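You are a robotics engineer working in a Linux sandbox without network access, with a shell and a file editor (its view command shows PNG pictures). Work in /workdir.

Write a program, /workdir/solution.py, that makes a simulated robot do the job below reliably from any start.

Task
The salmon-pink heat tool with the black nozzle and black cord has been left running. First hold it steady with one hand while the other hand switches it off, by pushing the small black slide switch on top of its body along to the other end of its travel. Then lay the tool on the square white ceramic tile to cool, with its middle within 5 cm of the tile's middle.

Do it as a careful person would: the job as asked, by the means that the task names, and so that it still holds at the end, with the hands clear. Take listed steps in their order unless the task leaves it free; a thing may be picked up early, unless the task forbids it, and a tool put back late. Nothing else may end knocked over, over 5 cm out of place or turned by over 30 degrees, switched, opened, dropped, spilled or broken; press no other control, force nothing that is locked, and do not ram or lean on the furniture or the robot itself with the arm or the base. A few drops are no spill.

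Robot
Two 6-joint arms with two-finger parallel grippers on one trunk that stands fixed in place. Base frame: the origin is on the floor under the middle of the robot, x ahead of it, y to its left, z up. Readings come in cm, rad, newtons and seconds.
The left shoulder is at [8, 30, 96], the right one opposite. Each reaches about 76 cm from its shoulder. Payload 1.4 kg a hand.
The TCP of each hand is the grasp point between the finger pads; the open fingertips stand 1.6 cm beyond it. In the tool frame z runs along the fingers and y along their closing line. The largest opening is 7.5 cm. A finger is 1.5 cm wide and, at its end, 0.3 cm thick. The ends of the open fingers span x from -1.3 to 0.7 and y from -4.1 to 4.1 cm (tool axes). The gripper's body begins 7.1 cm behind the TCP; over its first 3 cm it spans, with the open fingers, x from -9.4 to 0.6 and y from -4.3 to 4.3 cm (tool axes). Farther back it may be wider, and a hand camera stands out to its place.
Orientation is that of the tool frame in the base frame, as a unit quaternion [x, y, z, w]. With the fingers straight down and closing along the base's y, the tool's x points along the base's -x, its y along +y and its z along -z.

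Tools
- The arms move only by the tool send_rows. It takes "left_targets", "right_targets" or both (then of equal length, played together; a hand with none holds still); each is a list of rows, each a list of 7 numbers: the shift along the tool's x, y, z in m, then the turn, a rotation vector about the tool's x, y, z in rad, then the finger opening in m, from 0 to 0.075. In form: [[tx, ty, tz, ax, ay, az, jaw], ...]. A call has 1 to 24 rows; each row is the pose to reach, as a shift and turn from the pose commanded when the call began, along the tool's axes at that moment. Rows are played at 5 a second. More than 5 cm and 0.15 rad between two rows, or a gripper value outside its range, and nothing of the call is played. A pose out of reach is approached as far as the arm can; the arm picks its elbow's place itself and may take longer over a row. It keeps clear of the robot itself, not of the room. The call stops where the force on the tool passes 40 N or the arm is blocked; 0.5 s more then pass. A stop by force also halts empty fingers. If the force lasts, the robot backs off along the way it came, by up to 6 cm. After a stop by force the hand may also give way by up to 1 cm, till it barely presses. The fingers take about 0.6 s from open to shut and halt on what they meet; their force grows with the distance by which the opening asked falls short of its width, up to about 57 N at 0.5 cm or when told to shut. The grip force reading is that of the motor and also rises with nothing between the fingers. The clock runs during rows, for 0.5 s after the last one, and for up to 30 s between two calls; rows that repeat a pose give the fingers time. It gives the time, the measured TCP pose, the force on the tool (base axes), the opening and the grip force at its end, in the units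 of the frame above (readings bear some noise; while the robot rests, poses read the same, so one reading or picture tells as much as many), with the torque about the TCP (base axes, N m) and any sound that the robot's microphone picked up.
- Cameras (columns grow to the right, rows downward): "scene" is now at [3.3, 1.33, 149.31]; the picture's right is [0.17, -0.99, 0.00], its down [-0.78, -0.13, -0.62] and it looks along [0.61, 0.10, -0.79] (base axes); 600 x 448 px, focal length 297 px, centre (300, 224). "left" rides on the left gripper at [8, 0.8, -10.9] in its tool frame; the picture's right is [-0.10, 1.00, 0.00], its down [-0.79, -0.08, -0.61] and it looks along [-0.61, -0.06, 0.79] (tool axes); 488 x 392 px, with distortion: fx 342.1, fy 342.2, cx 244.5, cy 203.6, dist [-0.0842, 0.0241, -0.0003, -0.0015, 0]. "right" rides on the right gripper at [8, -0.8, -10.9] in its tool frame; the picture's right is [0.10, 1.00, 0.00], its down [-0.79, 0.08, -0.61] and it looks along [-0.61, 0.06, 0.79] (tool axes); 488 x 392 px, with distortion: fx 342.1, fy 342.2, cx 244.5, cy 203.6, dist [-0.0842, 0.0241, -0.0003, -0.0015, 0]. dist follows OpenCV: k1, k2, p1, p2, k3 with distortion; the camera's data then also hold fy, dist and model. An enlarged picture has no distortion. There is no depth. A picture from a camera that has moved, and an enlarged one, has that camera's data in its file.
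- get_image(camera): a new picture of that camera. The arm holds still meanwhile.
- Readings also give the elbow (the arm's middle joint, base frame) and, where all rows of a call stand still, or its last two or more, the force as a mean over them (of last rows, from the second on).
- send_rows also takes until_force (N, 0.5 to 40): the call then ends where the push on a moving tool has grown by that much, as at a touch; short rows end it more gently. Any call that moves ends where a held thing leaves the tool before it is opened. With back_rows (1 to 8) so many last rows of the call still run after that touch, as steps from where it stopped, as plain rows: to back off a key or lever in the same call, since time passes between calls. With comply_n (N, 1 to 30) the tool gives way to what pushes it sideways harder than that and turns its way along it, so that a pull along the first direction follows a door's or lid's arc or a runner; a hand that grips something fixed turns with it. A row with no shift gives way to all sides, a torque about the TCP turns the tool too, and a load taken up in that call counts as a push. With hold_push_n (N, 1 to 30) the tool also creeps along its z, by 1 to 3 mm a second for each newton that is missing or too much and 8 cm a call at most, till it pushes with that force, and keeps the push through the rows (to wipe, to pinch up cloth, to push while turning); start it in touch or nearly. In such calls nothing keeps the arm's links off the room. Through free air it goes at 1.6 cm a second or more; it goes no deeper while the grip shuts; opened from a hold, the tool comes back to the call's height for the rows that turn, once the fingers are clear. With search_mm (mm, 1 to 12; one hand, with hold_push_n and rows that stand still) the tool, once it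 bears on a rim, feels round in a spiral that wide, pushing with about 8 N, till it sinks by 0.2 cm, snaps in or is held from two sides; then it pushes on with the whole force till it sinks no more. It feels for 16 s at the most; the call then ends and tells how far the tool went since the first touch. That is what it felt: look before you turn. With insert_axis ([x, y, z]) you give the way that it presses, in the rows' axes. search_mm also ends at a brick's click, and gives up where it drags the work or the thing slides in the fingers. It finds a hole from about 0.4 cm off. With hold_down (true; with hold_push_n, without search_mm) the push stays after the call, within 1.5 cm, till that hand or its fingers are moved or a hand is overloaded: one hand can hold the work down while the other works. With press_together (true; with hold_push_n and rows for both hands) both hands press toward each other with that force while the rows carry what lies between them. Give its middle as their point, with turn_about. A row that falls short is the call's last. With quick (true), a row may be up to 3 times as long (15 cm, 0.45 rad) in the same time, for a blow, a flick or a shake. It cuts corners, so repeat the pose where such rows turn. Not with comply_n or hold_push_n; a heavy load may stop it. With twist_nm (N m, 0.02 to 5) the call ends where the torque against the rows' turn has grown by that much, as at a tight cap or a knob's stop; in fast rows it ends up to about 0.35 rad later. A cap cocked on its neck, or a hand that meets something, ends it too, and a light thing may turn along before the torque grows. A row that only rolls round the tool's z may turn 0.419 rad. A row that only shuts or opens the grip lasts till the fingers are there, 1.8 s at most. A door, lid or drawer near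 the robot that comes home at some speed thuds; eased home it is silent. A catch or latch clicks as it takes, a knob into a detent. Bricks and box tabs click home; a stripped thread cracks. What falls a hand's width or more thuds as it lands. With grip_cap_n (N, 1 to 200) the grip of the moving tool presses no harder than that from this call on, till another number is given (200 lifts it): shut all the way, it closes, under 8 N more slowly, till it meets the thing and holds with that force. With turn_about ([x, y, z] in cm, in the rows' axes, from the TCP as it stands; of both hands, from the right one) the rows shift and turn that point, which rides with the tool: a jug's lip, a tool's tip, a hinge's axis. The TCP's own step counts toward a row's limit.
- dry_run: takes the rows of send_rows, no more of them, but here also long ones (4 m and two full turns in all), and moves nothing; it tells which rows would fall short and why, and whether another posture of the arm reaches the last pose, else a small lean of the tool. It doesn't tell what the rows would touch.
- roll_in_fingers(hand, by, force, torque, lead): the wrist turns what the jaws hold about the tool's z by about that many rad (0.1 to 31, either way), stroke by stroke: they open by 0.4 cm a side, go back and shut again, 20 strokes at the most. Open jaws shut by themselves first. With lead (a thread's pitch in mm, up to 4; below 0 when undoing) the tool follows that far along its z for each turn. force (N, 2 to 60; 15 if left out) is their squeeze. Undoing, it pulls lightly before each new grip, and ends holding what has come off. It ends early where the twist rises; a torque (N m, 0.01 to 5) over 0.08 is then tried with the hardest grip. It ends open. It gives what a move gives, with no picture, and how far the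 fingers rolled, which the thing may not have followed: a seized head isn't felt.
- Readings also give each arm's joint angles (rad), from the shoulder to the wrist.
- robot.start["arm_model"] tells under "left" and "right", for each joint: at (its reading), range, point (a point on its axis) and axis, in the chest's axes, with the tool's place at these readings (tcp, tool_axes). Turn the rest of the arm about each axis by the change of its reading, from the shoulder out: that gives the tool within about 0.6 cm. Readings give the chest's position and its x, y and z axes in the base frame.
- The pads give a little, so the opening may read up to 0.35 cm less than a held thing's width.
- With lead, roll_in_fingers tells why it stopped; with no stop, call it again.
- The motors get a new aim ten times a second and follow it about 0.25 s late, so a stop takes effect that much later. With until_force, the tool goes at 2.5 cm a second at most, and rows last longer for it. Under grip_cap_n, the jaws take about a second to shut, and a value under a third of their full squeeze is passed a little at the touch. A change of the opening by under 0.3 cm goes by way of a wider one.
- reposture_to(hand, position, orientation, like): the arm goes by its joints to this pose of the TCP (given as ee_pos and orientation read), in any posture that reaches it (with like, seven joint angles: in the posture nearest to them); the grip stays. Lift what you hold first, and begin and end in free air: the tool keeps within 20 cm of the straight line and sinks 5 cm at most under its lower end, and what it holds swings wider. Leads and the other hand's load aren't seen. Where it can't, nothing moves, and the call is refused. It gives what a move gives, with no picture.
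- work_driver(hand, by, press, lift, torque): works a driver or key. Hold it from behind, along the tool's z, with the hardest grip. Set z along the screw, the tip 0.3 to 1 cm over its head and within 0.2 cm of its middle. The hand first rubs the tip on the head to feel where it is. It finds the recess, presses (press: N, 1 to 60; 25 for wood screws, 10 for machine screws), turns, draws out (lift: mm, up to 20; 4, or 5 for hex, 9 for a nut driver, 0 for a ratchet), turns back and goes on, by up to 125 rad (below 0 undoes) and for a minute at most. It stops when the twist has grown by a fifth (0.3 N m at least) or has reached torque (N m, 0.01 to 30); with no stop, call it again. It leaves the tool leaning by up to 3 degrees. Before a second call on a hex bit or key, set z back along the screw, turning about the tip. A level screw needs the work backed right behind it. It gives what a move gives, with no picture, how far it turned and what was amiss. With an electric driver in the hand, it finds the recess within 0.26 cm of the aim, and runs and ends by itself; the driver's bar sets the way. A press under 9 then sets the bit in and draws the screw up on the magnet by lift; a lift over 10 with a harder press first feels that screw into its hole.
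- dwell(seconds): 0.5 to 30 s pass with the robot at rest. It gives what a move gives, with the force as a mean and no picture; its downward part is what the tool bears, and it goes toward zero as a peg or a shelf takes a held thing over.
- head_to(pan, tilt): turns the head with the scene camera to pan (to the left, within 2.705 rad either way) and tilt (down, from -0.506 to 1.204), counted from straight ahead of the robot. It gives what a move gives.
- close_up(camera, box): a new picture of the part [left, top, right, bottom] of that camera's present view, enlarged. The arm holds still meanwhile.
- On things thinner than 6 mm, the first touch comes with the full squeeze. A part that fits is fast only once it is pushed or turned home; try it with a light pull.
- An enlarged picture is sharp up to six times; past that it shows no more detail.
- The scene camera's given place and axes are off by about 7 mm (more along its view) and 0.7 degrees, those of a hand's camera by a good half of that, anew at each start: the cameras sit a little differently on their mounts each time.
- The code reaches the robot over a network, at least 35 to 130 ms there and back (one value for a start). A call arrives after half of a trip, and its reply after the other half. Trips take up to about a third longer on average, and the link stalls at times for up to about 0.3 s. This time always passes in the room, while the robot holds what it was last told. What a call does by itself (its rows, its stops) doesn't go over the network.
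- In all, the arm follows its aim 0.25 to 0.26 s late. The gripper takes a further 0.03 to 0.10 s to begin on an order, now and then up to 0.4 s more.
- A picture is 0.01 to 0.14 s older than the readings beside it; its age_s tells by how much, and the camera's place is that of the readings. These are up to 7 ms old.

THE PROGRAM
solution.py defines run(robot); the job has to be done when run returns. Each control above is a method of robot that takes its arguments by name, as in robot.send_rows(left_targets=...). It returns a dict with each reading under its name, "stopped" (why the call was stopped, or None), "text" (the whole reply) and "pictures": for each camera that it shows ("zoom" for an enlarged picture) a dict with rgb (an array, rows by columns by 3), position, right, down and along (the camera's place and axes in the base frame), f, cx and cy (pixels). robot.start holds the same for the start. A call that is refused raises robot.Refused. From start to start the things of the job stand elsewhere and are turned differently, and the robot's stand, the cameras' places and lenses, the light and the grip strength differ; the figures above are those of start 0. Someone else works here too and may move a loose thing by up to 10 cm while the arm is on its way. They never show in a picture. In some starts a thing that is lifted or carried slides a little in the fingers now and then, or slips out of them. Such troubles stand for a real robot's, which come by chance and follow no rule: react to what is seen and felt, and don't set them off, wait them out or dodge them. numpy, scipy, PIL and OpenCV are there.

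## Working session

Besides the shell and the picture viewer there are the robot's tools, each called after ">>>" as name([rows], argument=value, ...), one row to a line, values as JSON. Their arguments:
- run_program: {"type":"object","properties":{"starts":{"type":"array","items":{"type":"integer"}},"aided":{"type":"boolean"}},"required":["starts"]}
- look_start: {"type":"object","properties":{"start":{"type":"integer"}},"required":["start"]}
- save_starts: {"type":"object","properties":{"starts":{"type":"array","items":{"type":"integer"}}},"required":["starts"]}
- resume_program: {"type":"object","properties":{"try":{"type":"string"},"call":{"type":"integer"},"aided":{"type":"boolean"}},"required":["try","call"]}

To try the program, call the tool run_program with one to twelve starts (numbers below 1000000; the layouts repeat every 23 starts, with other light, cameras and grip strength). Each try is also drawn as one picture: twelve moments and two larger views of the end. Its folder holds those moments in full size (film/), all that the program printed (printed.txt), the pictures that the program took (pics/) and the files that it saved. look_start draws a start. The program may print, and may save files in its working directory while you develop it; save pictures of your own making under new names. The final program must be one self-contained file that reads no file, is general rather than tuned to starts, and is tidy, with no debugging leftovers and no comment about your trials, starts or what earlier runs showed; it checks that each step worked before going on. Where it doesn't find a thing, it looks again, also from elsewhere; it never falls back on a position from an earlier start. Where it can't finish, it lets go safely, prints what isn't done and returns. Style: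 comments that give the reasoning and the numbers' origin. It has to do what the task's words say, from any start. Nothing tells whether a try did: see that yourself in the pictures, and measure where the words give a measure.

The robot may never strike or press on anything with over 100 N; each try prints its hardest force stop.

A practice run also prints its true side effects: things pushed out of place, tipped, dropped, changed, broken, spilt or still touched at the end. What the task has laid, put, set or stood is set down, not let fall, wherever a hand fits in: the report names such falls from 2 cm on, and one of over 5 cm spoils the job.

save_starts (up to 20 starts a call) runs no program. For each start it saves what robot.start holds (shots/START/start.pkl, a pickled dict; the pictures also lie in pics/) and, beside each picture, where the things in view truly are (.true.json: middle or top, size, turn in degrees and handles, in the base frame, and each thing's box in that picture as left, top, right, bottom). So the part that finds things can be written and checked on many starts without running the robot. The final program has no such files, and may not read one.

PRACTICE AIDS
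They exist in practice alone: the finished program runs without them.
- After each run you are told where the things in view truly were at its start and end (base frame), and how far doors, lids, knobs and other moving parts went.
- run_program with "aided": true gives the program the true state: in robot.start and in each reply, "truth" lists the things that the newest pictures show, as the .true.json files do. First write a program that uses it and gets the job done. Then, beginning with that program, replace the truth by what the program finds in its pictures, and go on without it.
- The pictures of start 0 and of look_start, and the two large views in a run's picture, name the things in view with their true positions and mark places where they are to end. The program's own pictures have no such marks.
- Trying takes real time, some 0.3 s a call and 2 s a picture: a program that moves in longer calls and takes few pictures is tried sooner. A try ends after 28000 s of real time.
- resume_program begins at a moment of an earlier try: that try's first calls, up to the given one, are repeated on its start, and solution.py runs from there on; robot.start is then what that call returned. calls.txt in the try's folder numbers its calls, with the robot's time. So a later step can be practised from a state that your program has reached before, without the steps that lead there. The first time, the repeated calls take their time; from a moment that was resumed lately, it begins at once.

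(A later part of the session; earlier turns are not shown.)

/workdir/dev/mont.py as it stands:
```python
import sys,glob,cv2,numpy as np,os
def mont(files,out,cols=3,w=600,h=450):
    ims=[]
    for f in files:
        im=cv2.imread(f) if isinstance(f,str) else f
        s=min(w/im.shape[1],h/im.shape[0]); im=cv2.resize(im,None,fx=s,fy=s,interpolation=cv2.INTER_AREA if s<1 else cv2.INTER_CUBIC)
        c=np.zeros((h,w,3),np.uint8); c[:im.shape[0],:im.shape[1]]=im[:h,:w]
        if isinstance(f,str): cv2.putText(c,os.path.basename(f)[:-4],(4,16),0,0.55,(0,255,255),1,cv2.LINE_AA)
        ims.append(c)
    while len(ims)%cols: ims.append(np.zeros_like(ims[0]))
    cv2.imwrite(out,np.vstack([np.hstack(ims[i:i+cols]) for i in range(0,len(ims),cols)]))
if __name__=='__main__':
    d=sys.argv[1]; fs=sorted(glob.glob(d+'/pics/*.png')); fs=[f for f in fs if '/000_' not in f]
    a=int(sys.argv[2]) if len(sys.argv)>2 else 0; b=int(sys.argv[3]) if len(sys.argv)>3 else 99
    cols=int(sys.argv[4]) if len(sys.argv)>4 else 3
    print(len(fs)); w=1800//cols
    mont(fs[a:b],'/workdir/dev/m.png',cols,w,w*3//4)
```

>>> run_program(starts=[14,22,6,11], aided=true)

```text
start 14: the program ran to its end; ended at 153 s after 121 calls; force stops 0; side effects: none; picture: runs/015_start14/film.png
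truly, at the start (base frame, cm): craft heat tool middle [46.2, 14.7, 78.4], turned 166.0 degrees; heat tool switch middle [45.4, 14.9, 81.2], slid to 0.9 (shut 0.0, open 0.9); drying tile top [52.0, -8.9, 76.7], turned 166.0 degrees; printed box card middle [54.3, 33.0, 76.2], turned -108.0 degrees; pale paper offcut middle [58.2, 28.8, 76.0], its own corners [[58.2, 30.7, 76.0], [57.3, 27.6, 76.0], [58.3, 27.2, 76.0], [58.9, 29.8, 76.0]], 100% lying open; kraft paper offcut middle [59.0, 29.0, 76.0], its own corners [[58.4, 30.8, 76.0], [57.9, 27.5, 76.0], [59.8, 27.1, 76.0], [60.1, 30.6, 76.0]], 100% lying open; white paper sliver middle [59.4, 31.1, 76.2], its own corners [[58.7, 31.5, 76.3], [58.4, 31.2, 76.3], [60.2, 30.5, 76.2], [60.3, 31.0, 76.2]], 100% lying open; kraft paper offcut middle [59.4, 32.5, 76.2], its own corners [[58.5, 33.3, 76.2], [58.7, 32.5, 76.2], [60.2, 31.1, 76.2], [60.2, 32.9, 76.2]], 100% lying open; ceramic drying tile middle [52.0, -8.9, 76.3], turned 166.0 degrees; dyed paper strip middle [63.9, 39.4, 76.5], its own corners [[60.6, 37.4, 76.7], [61.6, 35.9, 76.9], [67.3, 41.5, 76.2], [67.3, 41.5, 76.2]], 100% lying open; red painted card middle [67.7, 31.7, 77.0], turned -4.0 degrees; wide paper strip middle [66.8, 40.2, 76.2], its own corners [[58.6, 43.1, 76.2], [58.1, 40.0, 76.2], [75.3, 37.4, 76.2], [75.2, 40.4, 76.2]], 100% lying open; dyed paper sheet middle [69.4, 27.3, 77.0], its own corners [[63.9, 28.5, 76.5], [65.5, 23.4, 76.5], [75.0, 26.2, 77.6], [73.2, 31.1, 77.5]], 100% lying open; glue bottle middle [66.6, 48.5, 78.1], turned 143.0 degrees; grey craft mat middle [65.0, 55.0, 76.1], turned -90.0 degrees; blue marker middle [77.2, 34.7, 76.8], turned -86.0 degrees
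truly, at the end (base frame, cm): craft heat tool middle [53.1, -8.6, 79.2], turned -149.0 degrees; heat tool switch middle [51.6, -9.6, 81.9], slid to 0.0 (shut 0.0, open 0.9); drying tile top [52.0, -8.9, 76.7], turned 166.0 degrees; printed box card middle [54.3, 33.0, 76.2], turned -108.0 degrees; kraft paper offcut middle [59.4, 32.5, 76.2], its own corners [[58.5, 33.3, 76.2], [58.7, 32.5, 76.2], [60.2, 31.1, 76.2], [60.2, 32.9, 76.2]], 100% lying open; pale paper offcut middle [58.2, 28.8, 76.0], its own corners [[58.2, 30.7, 76.0], [57.3, 27.6, 76.0], [58.3, 27.2, 76.0], [58.9, 29.8, 76.0]], 100% lying open; white paper sliver middle [59.4, 31.1, 76.2], its own corners [[58.7, 31.5, 76.3], [58.4, 31.2, 76.3], [60.2, 30.5, 76.2], [60.3, 31.0, 76.2]], 100% lying open; kraft paper offcut middle [59.0, 29.0, 76.0], its own corners [[58.4, 30.8, 76.0], [57.9, 27.5, 76.0], [59.8, 27.1, 76.0], [60.1, 30.6, 76.0]], 100% lying open; dyed paper strip middle [63.9, 39.4, 76.5], its own corners [[60.6, 37.4, 76.7], [61.6, 35.9, 76.9], [67.3, 41.5, 76.2], [67.3, 41.5, 76.2]], 100% lying open; ceramic drying tile middle [52.0, -8.9, 76.3], turned 166.0 degrees; inner tile bottom flap middle [60.2, 60.9, 76.3], turned to 12.1 degrees (shut 180.0, open 0.0); dyed paper strip middle [65.9, 42.1, 76.3], its own corners [[60.6, 40.4, 76.2], [61.2, 39.2, 76.3], [71.1, 43.5, 76.4], [70.7, 45.1, 76.3]], 100% lying open; glue bottle middle [66.6, 48.5, 78.1], turned 143.0 degrees; wide paper strip middle [66.8, 40.2, 76.2], its own corners [[58.6, 43.1, 76.2], [58.1, 40.0, 76.2], [75.3, 37.4, 76.2], [75.2, 40.4, 76.2]], 100% lying open; grey craft mat middle [65.0, 55.0, 76.1], turned -90.0 degrees; dyed paper strip middle [67.3, 41.6, 76.3], its own corners [[69.0, 44.9, 76.2], [64.2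, 39.3, 76.5], [65.4, 38.1, 76.5], [70.4, 44.0, 76.2]], 100% lying open
truly, parts that move: heat tool switch slides from 0 (shut) to 9 (open) mm: 9 at the start, -0 to 9 on the way, 0 at the end; inner tile bottom flap turns from 180 (shut) to 0 (open) degrees: 12.1 at the start, 12.1 to 12.1 on the way, 12.1 at the end; inner tile right flap turns from 180 (shut) to 0 (open) degrees: 28.1 at the start, 28.1 to 28.1 on the way, 28.1 at the end
The left hand takes the tool.
Setback: the tool is no longer where it was.
The left hand takes the tool.
The tool is switched off.
Done: the heat tool is off and lies on the tile.

start 22: the program ran to its end; ended at 181 s after 137 calls; force stops 0; side effects: none; picture: runs/015_start22/film.png
truly, at the start (base frame, cm): craft heat tool middle [64.5, 14.5, 78.5], turned 141.0 degrees; drying tile top [48.2, -9.8, 76.7], turned 169.0 degrees; printed box card middle [59.3, 38.0, 76.2], turned -108.0 degrees; ceramic drying tile middle [48.2, -9.8, 76.3], turned 169.0 degrees; pale paper offcut middle [63.2, 33.8, 76.0], its own corners [[63.2, 35.7, 76.0], [62.3, 32.6, 76.0], [63.3, 32.2, 76.0], [63.9, 34.8, 76.0]], 100% lying open; kraft paper offcut middle [64.0, 34.0, 76.0], its own corners [[63.4, 35.8, 76.0], [62.9, 32.5, 76.0], [64.8, 32.1, 76.0], [65.1, 35.6, 76.0]], 100% lying open; white paper sliver middle [64.4, 36.1, 76.2], its own corners [[63.7, 36.5, 76.3], [63.4, 36.2, 76.3], [65.2, 35.5, 76.2], [65.3, 36.0, 76.2]], 100% lying open; red painted card middle [72.7, 36.7, 77.0], turned -4.0 degrees; paper triangle middle [65.3, 51.6, 76.2], its own corners [[64.5, 52.0, 76.2], [64.9, 50.3, 76.2], [64.9, 50.3, 76.2], [66.4, 52.5, 76.2]], 100% lying open; dyed paper sheet middle [74.4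, 32.3, 77.0], its own corners [[68.9, 33.5, 76.5], [70.5, 28.4, 76.5], [80.0, 31.2, 77.6], [78.2, 36.1, 77.5]], 100% lying open; glue bottle middle [71.6, 53.5, 78.1], turned 143.0 degrees; red tape runner middle [81.9, 32.0, 76.6], turned -90.0 degrees; grey craft mat middle [70.0, 60.0, 76.1], turned -90.0 degrees
truly, at the end (base frame, cm): craft heat tool middle [49.7, -8.9, 79.2], turned -97.0 degrees; heat tool switch middle [49.5, -10.7, 81.9], slid to 0.0 (shut 0.0, open 0.9); drying tile top [48.2, -9.8, 76.7], turned 169.0 degrees; printed box card middle [59.3, 38.0, 76.2], turned -108.0 degrees; ceramic drying tile middle [48.2, -9.8, 76.3], turned 169.0 degrees; dyed paper strip middle [68.9, 44.4, 76.5], its own corners [[65.6, 42.4, 76.7], [66.6, 40.9, 76.9], [72.3, 46.5, 76.2], [72.3, 46.5, 76.2]], 100% lying open
truly, parts that move: heat tool switch slides from 0 (shut) to 9 (open) mm: 9 at the start, -0 to 9 on the way, 0 at the end
The left hand takes the tool.
The tool is switched off.
Setback: the left arm stopped: stopped in row 7 (left hand): the held thing left the tool; the commanded pose is now the measured one.
The left hand takes the tool.
The right hand takes the tool.
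Done: the heat tool is off and lies on the tile.

start 6: the program ran to its end; ended at 164 s after 126 calls; force stops 0; side effects: none; picture: runs/015_start6/film.png
truly, at the start (base frame, cm): craft heat tool middle [65.7, 14.0, 78.5], turned 122.0 degrees; drying tile top [67.6, -9.2, 76.7], turned -147.0 degrees; printed box card middle [59.3, 38.0, 76.2], turned -108.0 degrees; pale paper offcut middle [63.2, 33.8, 76.0], its own corners [[63.2, 35.7, 76.0], [62.3, 32.6, 76.0], [63.3, 32.2, 76.0], [63.9, 34.8, 76.0]], 100% lying open; kraft paper offcut middle [64.0, 34.0, 76.0], its own corners [[63.4, 35.8, 76.0], [62.9, 32.5, 76.0], [64.8, 32.1, 76.0], [65.1, 35.6, 76.0]], 100% lying open; white paper sliver middle [64.4, 36.1, 76.2], its own corners [[63.7, 36.5, 76.3], [63.4, 36.2, 76.3], [65.2, 35.5, 76.2], [65.3, 36.0, 76.2]], 100% lying open; kraft paper offcut middle [64.4, 37.5, 76.2], its own corners [[63.5, 38.3, 76.2], [63.7, 37.5, 76.2], [65.2, 36.1, 76.2], [65.2, 37.9, 76.2]], 100% lying open; dyed paper strip middle [68.9, 44.4, 76.5], its own corners [[65.6, 42.4, 76.7], [66.6, 40.9, 76.9], [72.3, 46.5, 76.2], [72.3, 46.5, 76.2]], 100% lying open; red painted card middle [72.7, 36.7, 77.0], turned -4.0 degrees; dyed paper sheet middle [74.4, 32.3, 77.0], its own corners [[68.9, 33.5, 76.5], [70.5, 28.4, 76.5], [80.0, 31.2, 77.6], [78.2, 36.1, 77.5]], 100% lying open; ceramic drying tile middle [67.6, -9.2, 76.3], turned -147.0 degrees; dyed paper strip middle [74.6, 47.0, 76.2], its own corners [[76.7, 51.1, 76.2], [71.1, 43.9, 76.2], [72.6, 42.8, 76.2], [78.0, 50.2, 76.2]], 100% lying open; red tape runner middle [81.9, 32.0, 76.6], turned -90.0 degrees; grey craft mat middle [70.0, 60.0, 76.1], turned -90.0 degrees
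truly, at the end (base frame, cm): craft heat tool middle [68.5, -9.1, 79.4], turned 152.0 degrees; heat tool switch middle [67.1, -7.9, 82.1], slid to 0.0 (shut 0.0, open 0.9); drying tile top [67.6, -9.2, 76.7], turned -147.0 degrees; printed box card middle [59.3, 38.0, 76.2], turned -108.0 degrees; dyed paper strip middle [68.9, 44.4, 76.5], its own corners [[65.6, 42.4, 76.7], [66.6, 40.9, 76.9], [72.3, 46.5, 76.2], [72.3, 46.5, 76.2]], 100% lying open; dyed paper strip middle [70.9, 47.1, 76.3], its own corners [[65.6, 45.4, 76.2], [66.2, 44.2, 76.3], [76.1, 48.5, 76.4], [75.7, 50.1, 76.3]], 100% lying open
truly, parts that move: heat tool switch slides from 0 (shut) to 9 (open) mm: 9 at the start, 0 to 9 on the way, 0 at the end
The left hand takes the tool.
Setback: the left arm stopped: stopped in row 7 (left hand): the held thing left the tool; the commanded pose is now the measured one.
The left hand takes the tool.
The tool is switched off.
Done: the heat tool is off and lies on the tile.

start 11: the program ran to its end; ended at 230 s after 176 calls; force stops 0; side effects: none; picture: runs/015_start11/film.png
truly, at the start (base frame, cm): craft heat tool middle [62.0, 10.3, 78.5], turned 131.0 degrees; drying tile top [58.0, -12.9, 76.7], turned -112.0 degrees; printed box card middle [59.3, 33.0, 76.2], turned -108.0 degrees; pale paper offcut middle [63.2, 28.8, 76.0], its own corners [[63.2, 30.7, 76.0], [62.3, 27.6, 76.0], [63.3, 27.2, 76.0], [63.9, 29.8, 76.0]], 100% lying open; kraft paper offcut middle [64.0, 29.0, 76.0], its own corners [[63.4, 30.8, 76.0], [62.9, 27.5, 76.0], [64.8, 27.1, 76.0], [65.1, 30.6, 76.0]], 100% lying open; white paper sliver middle [64.4, 31.1, 76.2], its own corners [[63.7, 31.5, 76.3], [63.4, 31.2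, 76.3], [65.2, 30.5, 76.2], [65.3, 31.0, 76.2]], 100% lying open; kraft paper offcut middle [64.4, 32.5, 76.2], its own corners [[63.5, 33.3, 76.2], [63.7, 32.5, 76.2], [65.2, 31.1, 76.2], [65.2, 32.9, 76.2]], 100% lying open; ceramic drying tile middle [58.0, -12.9, 76.3], turned -112.0 degrees; dyed paper strip middle [68.9, 39.4, 76.5], its own corners [[65.6, 37.4, 76.7], [66.6, 35.9, 76.9], [72.3, 41.5, 76.2], [72.3, 41.5, 76.2]], 100% lying open; red painted card middle [72.7, 31.7, 77.0], turned -4.0 degrees; wide paper strip middle [71.8, 40.2, 76.2], its own corners [[63.6, 43.1, 76.2], [63.1, 40.0, 76.2], [80.3, 37.4, 76.2], [80.2, 40.4, 76.2]], 100% lying open; dyed paper sheet middle [74.4, 27.3, 77.0], its own corners [[68.9, 28.5, 76.5], [70.5, 23.4, 76.5], [80.0, 26.2, 77.6], [78.2, 31.1, 77.5]], 100% lying open; dyed paper strip middle [72.3, 41.6, 76.3], its own corners [[74.0, 44.9, 76.2], [69.2, 39.3, 76.5], [70.4, 38.1, 76.5], [75.4, 44.0, 76.2]], 100% lying open; dyed paper strip middle [74.6, 42.0, 76.2], its own corners [[76.7, 46.1, 76.2], [71.1, 38.9, 76.2], [72.6, 37.8, 76.2], [78.0, 45.2, 76.2]], 100% lying open; grey craft mat middle [70.0, 55.0, 76.1], turned -90.0 degrees; bent metal straw middle [80.3, 49.3, 91.3], turned -70.0 degrees
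truly, at the end (base frame, cm): craft heat tool middle [58.6, -11.9, 79.7], turned 151.0 degrees; heat tool switch middle [57.2, -10.4, 82.3], slid to -0.0 (shut 0.0, open 0.9); drying tile top [58.0, -12.9, 76.7], turned -113.0 degrees; printed box card middle [59.3, 33.0, 76.2], turned -108.0 degrees; ceramic drying tile middle [58.0, -12.9, 76.3], turned -113.0 degrees; kraft paper offcut middle [64.0, 29.0, 76.0], its own corners [[63.4, 30.8, 76.0], [62.9, 27.5, 76.0], [64.8, 27.1, 76.0], [65.1, 30.6, 76.0]], 100% lying open; dyed paper strip middle [68.9, 39.4, 76.5], its own corners [[65.6, 37.4, 76.7], [66.6, 35.9, 76.9], [72.3, 41.5, 76.2], [72.3, 41.5, 76.2]], 100% lying open; dyed paper strip middle [70.9, 42.1, 76.3], its own corners [[65.6, 40.4, 76.2], [66.2, 39.2, 76.3], [76.1, 43.5, 76.4], [75.7, 45.1, 76.3]], 100% lying open
truly, parts that move: heat tool switch slides from 0 (shut) to 9 (open) mm: 9 at the start, -0 to 9 on the way, -0 at the end; inner tile bottom flap turns from 180 (shut) to 0 (open) degrees: 12.1 at the start, 12.1 to 12.1 on the way, 12.1 at the end; inner tile right flap turns from 180 (shut) to 0 (open) degrees: 28.1 at the start, 28.1 to 28.1 on the way, 28.1 at the end
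The left hand takes the tool.
Setback: the tool is no longer where it was.
The left hand takes the tool.
The tool is switched off.
Setback: the fingers are 1.07 cm apart, not on the barrel.
Setback: the fingers are 1.07 cm apart, not on the barrel.
The left hand takes the tool.
Setback: the tool is no longer where it was.
The left hand takes the tool.
The tool is switched off.
Done: the heat tool is off and lies on the tile.
```

```bash
cd /workdir; grep -v "find_tile\|mount\|peek" runs/015_start11/debug.txt | cut -c1-150 | awk '!/straight/ || /w[1-5]\./' 
```

```text
10s clear_hands ok None
11s pic 6 ['scene']  T[62.0, 10.3, 78.5] y131.0 t2
11s pic 7 ['zoom']  T[62.0, 10.3, 78.5] y131.0 t2 sw0.9
11s locate_tool (61.0,10.4,78.0 y132 t2) mm0.032
11s find_switch (1.08, 2)
11s pic 8 ['zoom']  T[62.0, 10.3, 78.5] y131.0 t2 sw0.9
11s survey ok (60.7,10.3,78.4 y132 t0)
11s choose_grasp left[C x6 l40 r-0]
11s pic 9 ['left']  T[62.0, 10.3, 78.5] y131.0 t2 sw0.9
20s pic 13 ['left']  T[62.0, 10.3, 78.5] y131.0 t2 sw0.9
20s locate_tool None
20s take SETBACK the tool is no longer where it was
27s clear_hands ok (60.7,10.3,78.4 y132 t0)
28s pic 18 ['scene']  T[62.0, 10.3, 78.5] y131.0 t2 sw0.9
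28s pic 19 ['zoom']  T[62.0, 10.3, 78.5] y131.0 t2 sw0.9
28s locate_tool (61.1,10.4,77.9 y132 t1) mm0.033
28s find_switch (1.08, 2)
28s pic 20 ['zoom']  T[62.0, 10.3, 78.5] y131.0 t2 sw0.9
28s survey ok (60.8,10.3,78.4 y132 t0)
28s choose_grasp left[C x6 l45 r10]
37s pic 24 ['left']  T[62.0, 10.3, 78.5] y131.0 t2 sw0.9
37s locate_tool (62.6,10.0,79.8 y131 t-4) mm0.057
39s pic 26 ['left']  T[62.0, 10.3, 78.5] y131.0 t2 sw0.9
42s take ok (62.6,10.0,79.4 y131 t0)
42s pic 30 ['zoom']  T[62.2, 10.4, 78.5] y129.0 t2 sw0.9
42s choose_place ('None', True)
42s move_on ok (62.6,10.0,79.4 y131 t0)
45s straight left at[58.6 14.5 79.7] err[ 0.1 -0.   1.8] 1deg w4.92
48s pic 33 ['right']  T[62.3, 10.4, 78.5] y129.0 t2 sw0.9
50s choose_push <b-90 l60 s-105>
56s pic 38 ['right']  T[62.3, 10.4, 78.5] y129.0 t2 sw0.9
56s locate_tool (62.9,10.6,79.1 y129 t-1) mm0.011
58s pic 40 ['right']  T[62.3, 10.4, 78.5] y129.0 t2 sw0.9
58s locate_tool (62.5,11.0,79.1 y129 t-2) mm0.012
58s find_switch (1.0, -2)
64s pic 46 ['right']  T[62.4, 10.4, 78.5] y129.0 t2 sw0.9
76s pic 57 ['right']  T[62.4, 10.3, 78.5] y129.0 t2 sw0.9
86s pic 67 ['right']  T[62.5, 10.3, 78.5] y129.0 t2 sw0.9
86s land_fingertips (64.3,11.4,78.3 y129 t0) tip[-0.65  0.33  2.36]
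100s 82 send_rows None ['heard: click']
106s pic 87 ['right']  T[62.4, 10.4, 78.5] y129.0 t2 sw-0.0
106s locate_tool (62.7,10.7,79.3 y129 t0) mm0.005
106s find_switch (1.96, -3)
116s switch_off ok (62.6,10.0,79.4 y131 t0)
116s pic 93 ['zoom']  T[62.5, 10.3, 78.5] y129.0 t2 sw-0.0
116s choose_place ('(58.2,-12.9,79.1 y150 t0)', False)
119s straight left at[57.3 15.  81.3] err[-1.4  0.5 -3.1] 4deg w4.92
121s straight left at[57.2  7.4 84.6] err[ 0.4  0.9 -0.7] 1deg w1.07
121s carry SETBACK the fingers are 1.07 cm apart, not on the barrel
121s move_on SETBACK the fingers are 1.07 cm apart, not on the barrel
124s 96 send_rows None ['heard: click']
124s straight left at[58.3  6.  84.3] err[ 1.7 -0.   4.5] 5deg w1.07
125s straight left at[58.6  5.8 84.3] err[ 2.  -0.2  5. ] 6deg w1.07
125s set_down SETBACK the fingers are 1.07 cm apart, not on the barrel
125s clear_hands SETBACK the fingers are 1.07 cm apart, not on the barrel
126s straight left at[58.7  5.8 84.6] err[0.1 0.1 0.4] 0deg w1.07
136s clear_hands ok (63.0,1.6,83.8 y138 t0)
137s pic 105 ['scene']  T[60.6, 5.6, 78.8] y139.0 t11 sw0.89
137s pic 106 ['zoom']  T[60.6, 5.6, 78.8] y139.0 t11 sw0.89
137s locate_tool (61.8,5.4,78.1 y139 t0) mm0.024
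137s find_switch (1.08, 10)
137s pic 107 ['zoom']  T[60.6, 5.6, 78.8] y139.0 t11 sw0.89
137s survey ok (61.5,5.4,78.4 y139 t0)
137s choose_grasp left[C x6 l45 r-10]
145s pic 111 ['left']  T[60.6, 5.6, 78.8] y139.0 t11 sw0.89
145s locate_tool None
145s take SETBACK the tool is no longer where it was
152s clear_hands ok (61.5,5.4,78.4 y139 t0)
153s pic 116 ['scene']  T[60.6, 5.6, 78.8] y139.0 t11 sw0.89
153s pic 117 ['zoom']  T[60.6, 5.6, 78.8] y139.0 t11 sw0.89
153s locate_tool (61.8,5.4,78.0 y139 t0) mm0.024
153s find_switch (1.08, 10)
153s pic 118 ['zoom']  T[60.6, 5.6, 78.8] y139.0 t11 sw0.89
153s survey ok (61.5,5.4,78.4 y139 t0)
153s choose_grasp left[C x6 l35 r20]
161s pic 122 ['left']  T[60.6, 5.6, 78.8] y139.0 t11 sw0.89
161s locate_tool (60.8,4.4,79.1 y134 t1) mm0.049
163s pic 124 ['left']  T[60.6, 5.6, 78.8] y139.0 t11 sw0.89
166s take ok (60.8,4.4,79.3 y134 t0)
166s pic 128 ['zoom']  T[60.7, 5.6, 78.8] y137.0 t11 sw0.9
166s choose_place ('None', True)
166s move_on ok (60.8,4.4,79.3 y134 t0)
169s straight left at[56.9  8.9 79.8] err[ 0.2 -0.1  1.9] 1deg w4.92
171s choose_push <b-75 l50 s-90>
176s pic 133 ['right']  T[60.7, 5.6, 78.8] y137.0 t11 sw0.9
176s locate_tool (61.2,6.1,79.0 y138 t-2) mm0.010
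178s pic 135 ['right']  T[60.7, 5.6, 78.8] y137.0 t11 sw0.9
178s locate_tool (60.9,6.2,79.1 y138 t-3) mm0.011
178s find_switch (1.08, 5)
183s pic 140 ['right']  T[60.7, 5.6, 78.8] y137.0 t11 sw0.9
183s land_fingertips (61.2,6.2,79.0 y139 t0) tip[-0.56 -0.08  2.4 ]
190s 147 send_rows None ['heard: click']
195s pic 152 ['right']  T[60.7, 5.6, 78.8] y137.0 t11 sw-0.0
195s locate_tool (61.2,5.9,79.1 y139 t-1) mm0.008
195s find_switch (2.12, 3)
204s switch_off ok (60.8,4.4,79.3 y134 t0)
204s pic 157 ['zoom']  T[60.7, 5.6, 78.8] y137.0 t11 sw-0.0
204s choose_place ('(57.6,-13.7,79.1 y150 t0)', False)
207s straight left at[56.2  9.5 82.3] err[-0.7  0.6 -2.1] 3deg w4.92
209s straight left at[54.6  3.3 82.4] err[-0.8  0.8 -2.4] 4deg w4.92
210s straight left at[53.3 -3.  83.6] err[-0.7  0.9 -1.4] 3deg w4.92
212s straight left at[52.4 -9.6 83.1] err[-0.1  0.9 -1.2] 2deg w4.88
212s carry ok (57.6,-13.7,79.1 y150 t0)
212s pic 162 ['zoom']  T[57.4, -10.9, 80.7] y152.0 t8 sw0.0
215s straight left at[ 53.3 -10.6  81.8] err[0.7 0.3 1.9] 2deg w4.88
216s straight left at[ 53.5 -10.8  81.7] err[0.9 0.1 2.3] 2deg w4.88
216s set_down ok (58.6,-14.1,80.9 y150 t0)
216s move_on ok (58.6,-14.1,80.9 y150 t0)
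217s straight left at[ 53.6 -10.8  81.8] err[0.1 0.1 0.2] 0deg w4.88
217s pic 166 ['zoom']  T[58.6, -12.1, 79.7] y152.0 t8 sw0.0
218s pic 168 ['zoom']  T[58.6, -11.9, 79.7] y151.0 t13 sw-0.0
228s clear_hands ok (58.6,-14.1,80.9 y150 t0)
229s pic 174 ['scene']  T[58.6, -11.9, 79.7] y151.0 t13 sw-0.0
229s pic 175 ['zoom']  T[58.6, -11.9, 79.7] y151.0 t13 sw-0.0
229s locate_tool (59.5,-13.0,78.5 y151 t-3) mm0.029
229s find_switch (1.92, 12)
229s pic 176 ['zoom']  T[58.6, -11.9, 79.7] y151.0 t13 sw-0.0
229s survey ok (59.0,-12.9,79.1 y151 t0)
```

View /workdir/runs/015_start11/film.png

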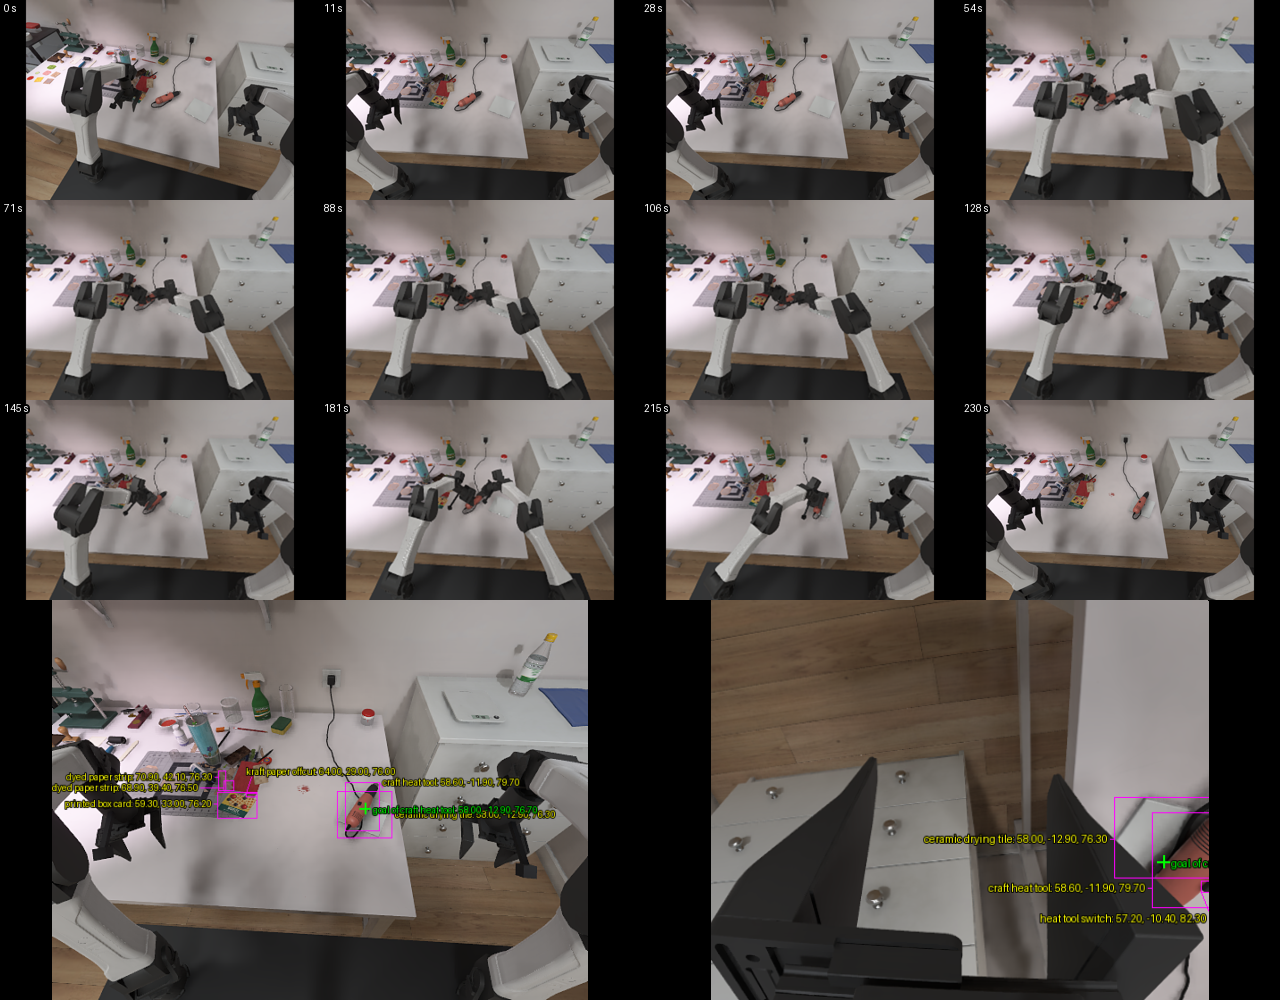

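```bash
cd /workdir/dev; python3 - <<'EOF'
from mont import mont
import glob,cv2
fs=[]
for d in('013_start4','013_start13','015_start14','015_start22','015_start6','015_start11'):
    sc=sorted(glob.glob(f'../runs/{d}/pics/*_scene.png'))
    for f in(sc[1],sc[-1]):
        im=cv2.imread(f)[50:300,200:450].copy(); im=cv2.resize(im,None,fx=1.8,fy=1.8,interpolation=cv2.INTER_CUBIC); cv2.putText(im,d[4:],(4,18),0,0.6,(0,0,255),2); fs.append(im)
mont(fs,'m.png',4,450,450)
EOF
for s in 22 6; do grep -v "find_tile\|mount\|peek" ../runs/015_start$s/debug.txt | cut -c1-130 | awk '!/straight/ || /w[1-5]\./' | grep -B7 -A8 "send_rows stopped" | grep -v SETBACK; echo; done
```

```text
73s pic 58 ['right']  T[63.2, 10.7, 78.9] y141.0 t4 sw-0.0
73s locate_tool (63.1,10.6,80.3 y142 t-0) mm0.003
73s find_switch (2.16, -3)
83s switch_off ok (62.7,10.7,78.4 y142 t0)
83s pic 64 ['zoom']  T[63.2, 10.7, 78.9] y141.0 t4 sw-0.0
83s choose_place ('(62.7,1.7,78.4 y172 t0)', False)
86s straight left at[56.3 15.  80.4] err[-1.8  0.5 -2.9] 5deg w4.77
88s 66 send_rows stopped in row 7 (left hand): the held thing left the tool; the commanded pose is now the measured one []
98s clear_hands ok (62.7,6.2,78.4 y157 t0)
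99s pic 74 ['scene']  T[61.9, 11.4, 78.5] y144.0 t1 sw0.0
99s pic 75 ['zoom']  T[61.9, 11.4, 78.5] y144.0 t1 sw0.0
99s locate_tool (62.5,11.2,77.9 y145 t2) mm0.006
99s find_switch (2.04, 1)
99s pic 76 ['zoom']  T[61.9, 11.4, 78.5] y144.0 t1 sw0.0

21s pic 13 ['left']  T[65.7, 14.0, 78.5] y122.0 t2 sw0.9
21s locate_tool (66.0,13.4,78.1 y117 t2) mm0.020
23s pic 15 ['left']  T[65.7, 14.0, 78.5] y122.0 t2 sw0.9
26s take ok (66.0,13.6,78.4 y119 t0)
26s pic 18 ['zoom']  T[65.8, 14.1, 78.5] y121.0 t2 sw0.9
26s choose_place ('(63.0,13.6,78.4 y134 t0)', True)
29s straight left at[62.  19.4 80.2] err[-1.2  0.4 -3.1] 4deg w4.9
31s 20 send_rows stopped in row 7 (left hand): the held thing left the tool; the commanded pose is now the measured one []
42s clear_hands ok (63.0,13.6,78.4 y134 t0)
43s pic 28 ['scene']  T[64.5, 14.8, 78.5] y122.0 t2 sw0.9
43s pic 29 ['zoom']  T[64.5, 14.8, 78.5] y122.0 t2 sw0.9
43s locate_tool (65.3,14.3,77.8 y123 t-1) mm0.013
43s find_switch (0.96, 1)
43s pic 30 ['zoom']  T[64.5, 14.8, 78.5] y122.0 t2 sw0.9
```

View /workdir/dev/m.png

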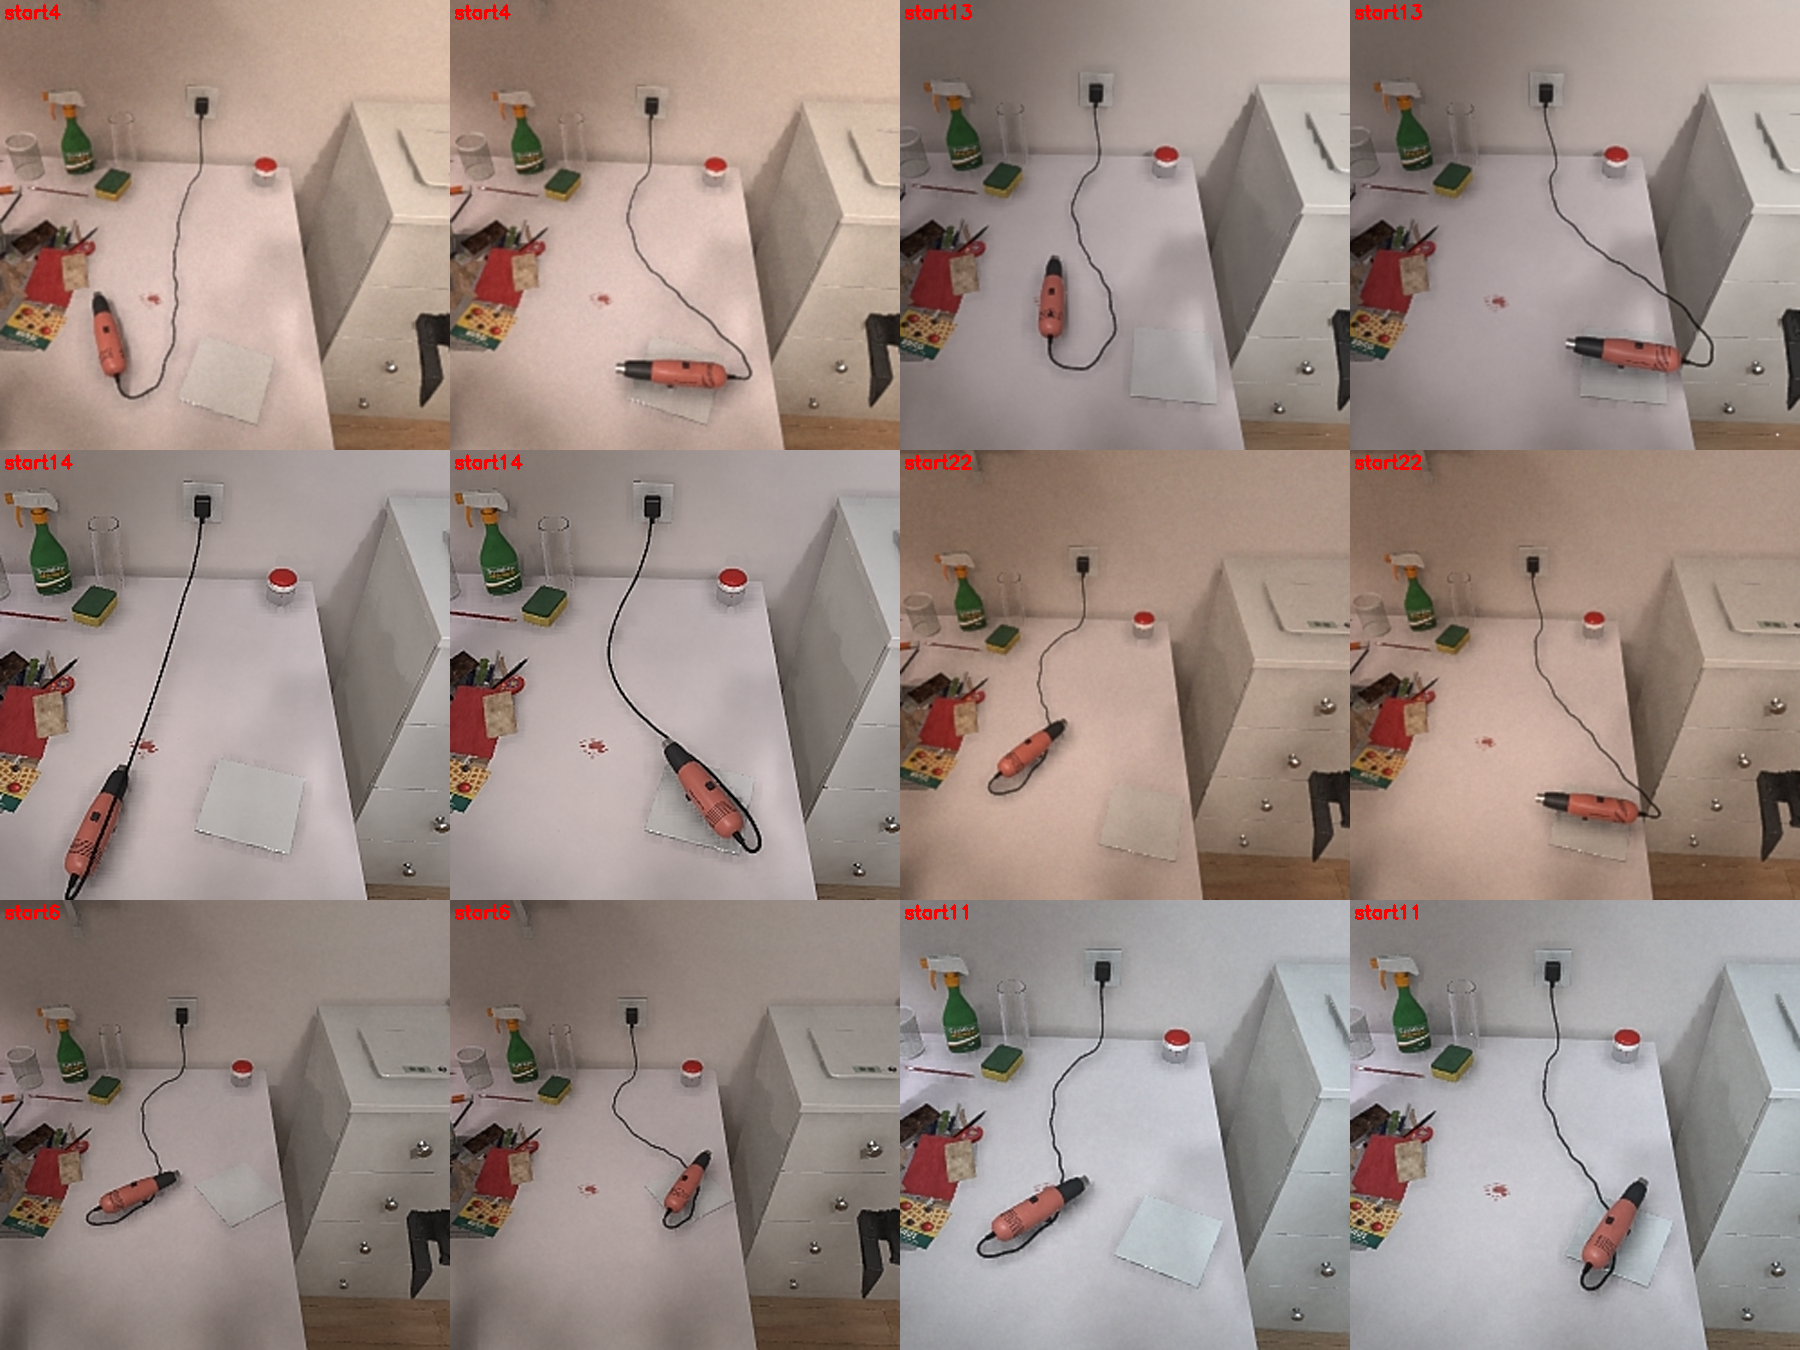

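```bash
cd /workdir/dev; ls ../runs/015_start11/pics | grep "left.png\|right.png" | tr '\n' ' '; echo; ls ../runs/015_start22/pics | grep "left.png\|right.png" | tr '\n' ' '; echo;  ls ../runs/015_start14/pics | grep "left.png\|right.png" | tr '\n' ' '; python3 - <<'EOF'
from mont import mont
import glob
a=sorted(f for f in glob.glob('../runs/015_start11/pics/*.png') if ('left' in f or 'right' in f) and '/000' not in f)
mont(a[1:17],'m.png',4,460,370)
EOF
```

```text
000_left.png 000_right.png 011_left.png 016_left.png 029_left.png 031_left.png 040_right.png 046_right.png 048_right.png 055_right.png 068_right.png 080_right.png 104_right.png 133_left.png 145_left.png 147_left.png 157_right.png 159_right.png 165_right.png 178_right.png 
000_left.png 000_right.png 011_left.png 016_left.png 018_left.png 036_right.png 038_right.png 044_right.png 046_right.png 053_right.png 070_right.png 097_left.png 099_left.png 132_right.png 134_right.png 
000_left.png 000_right.png 011_left.png 015_left.png 026_left.png 028_left.png 037_right.png 042_right.png 045_right.png 053_right.png 068_right.png 085_right.png 090_right.png 099_right.png 114_right.png 
```

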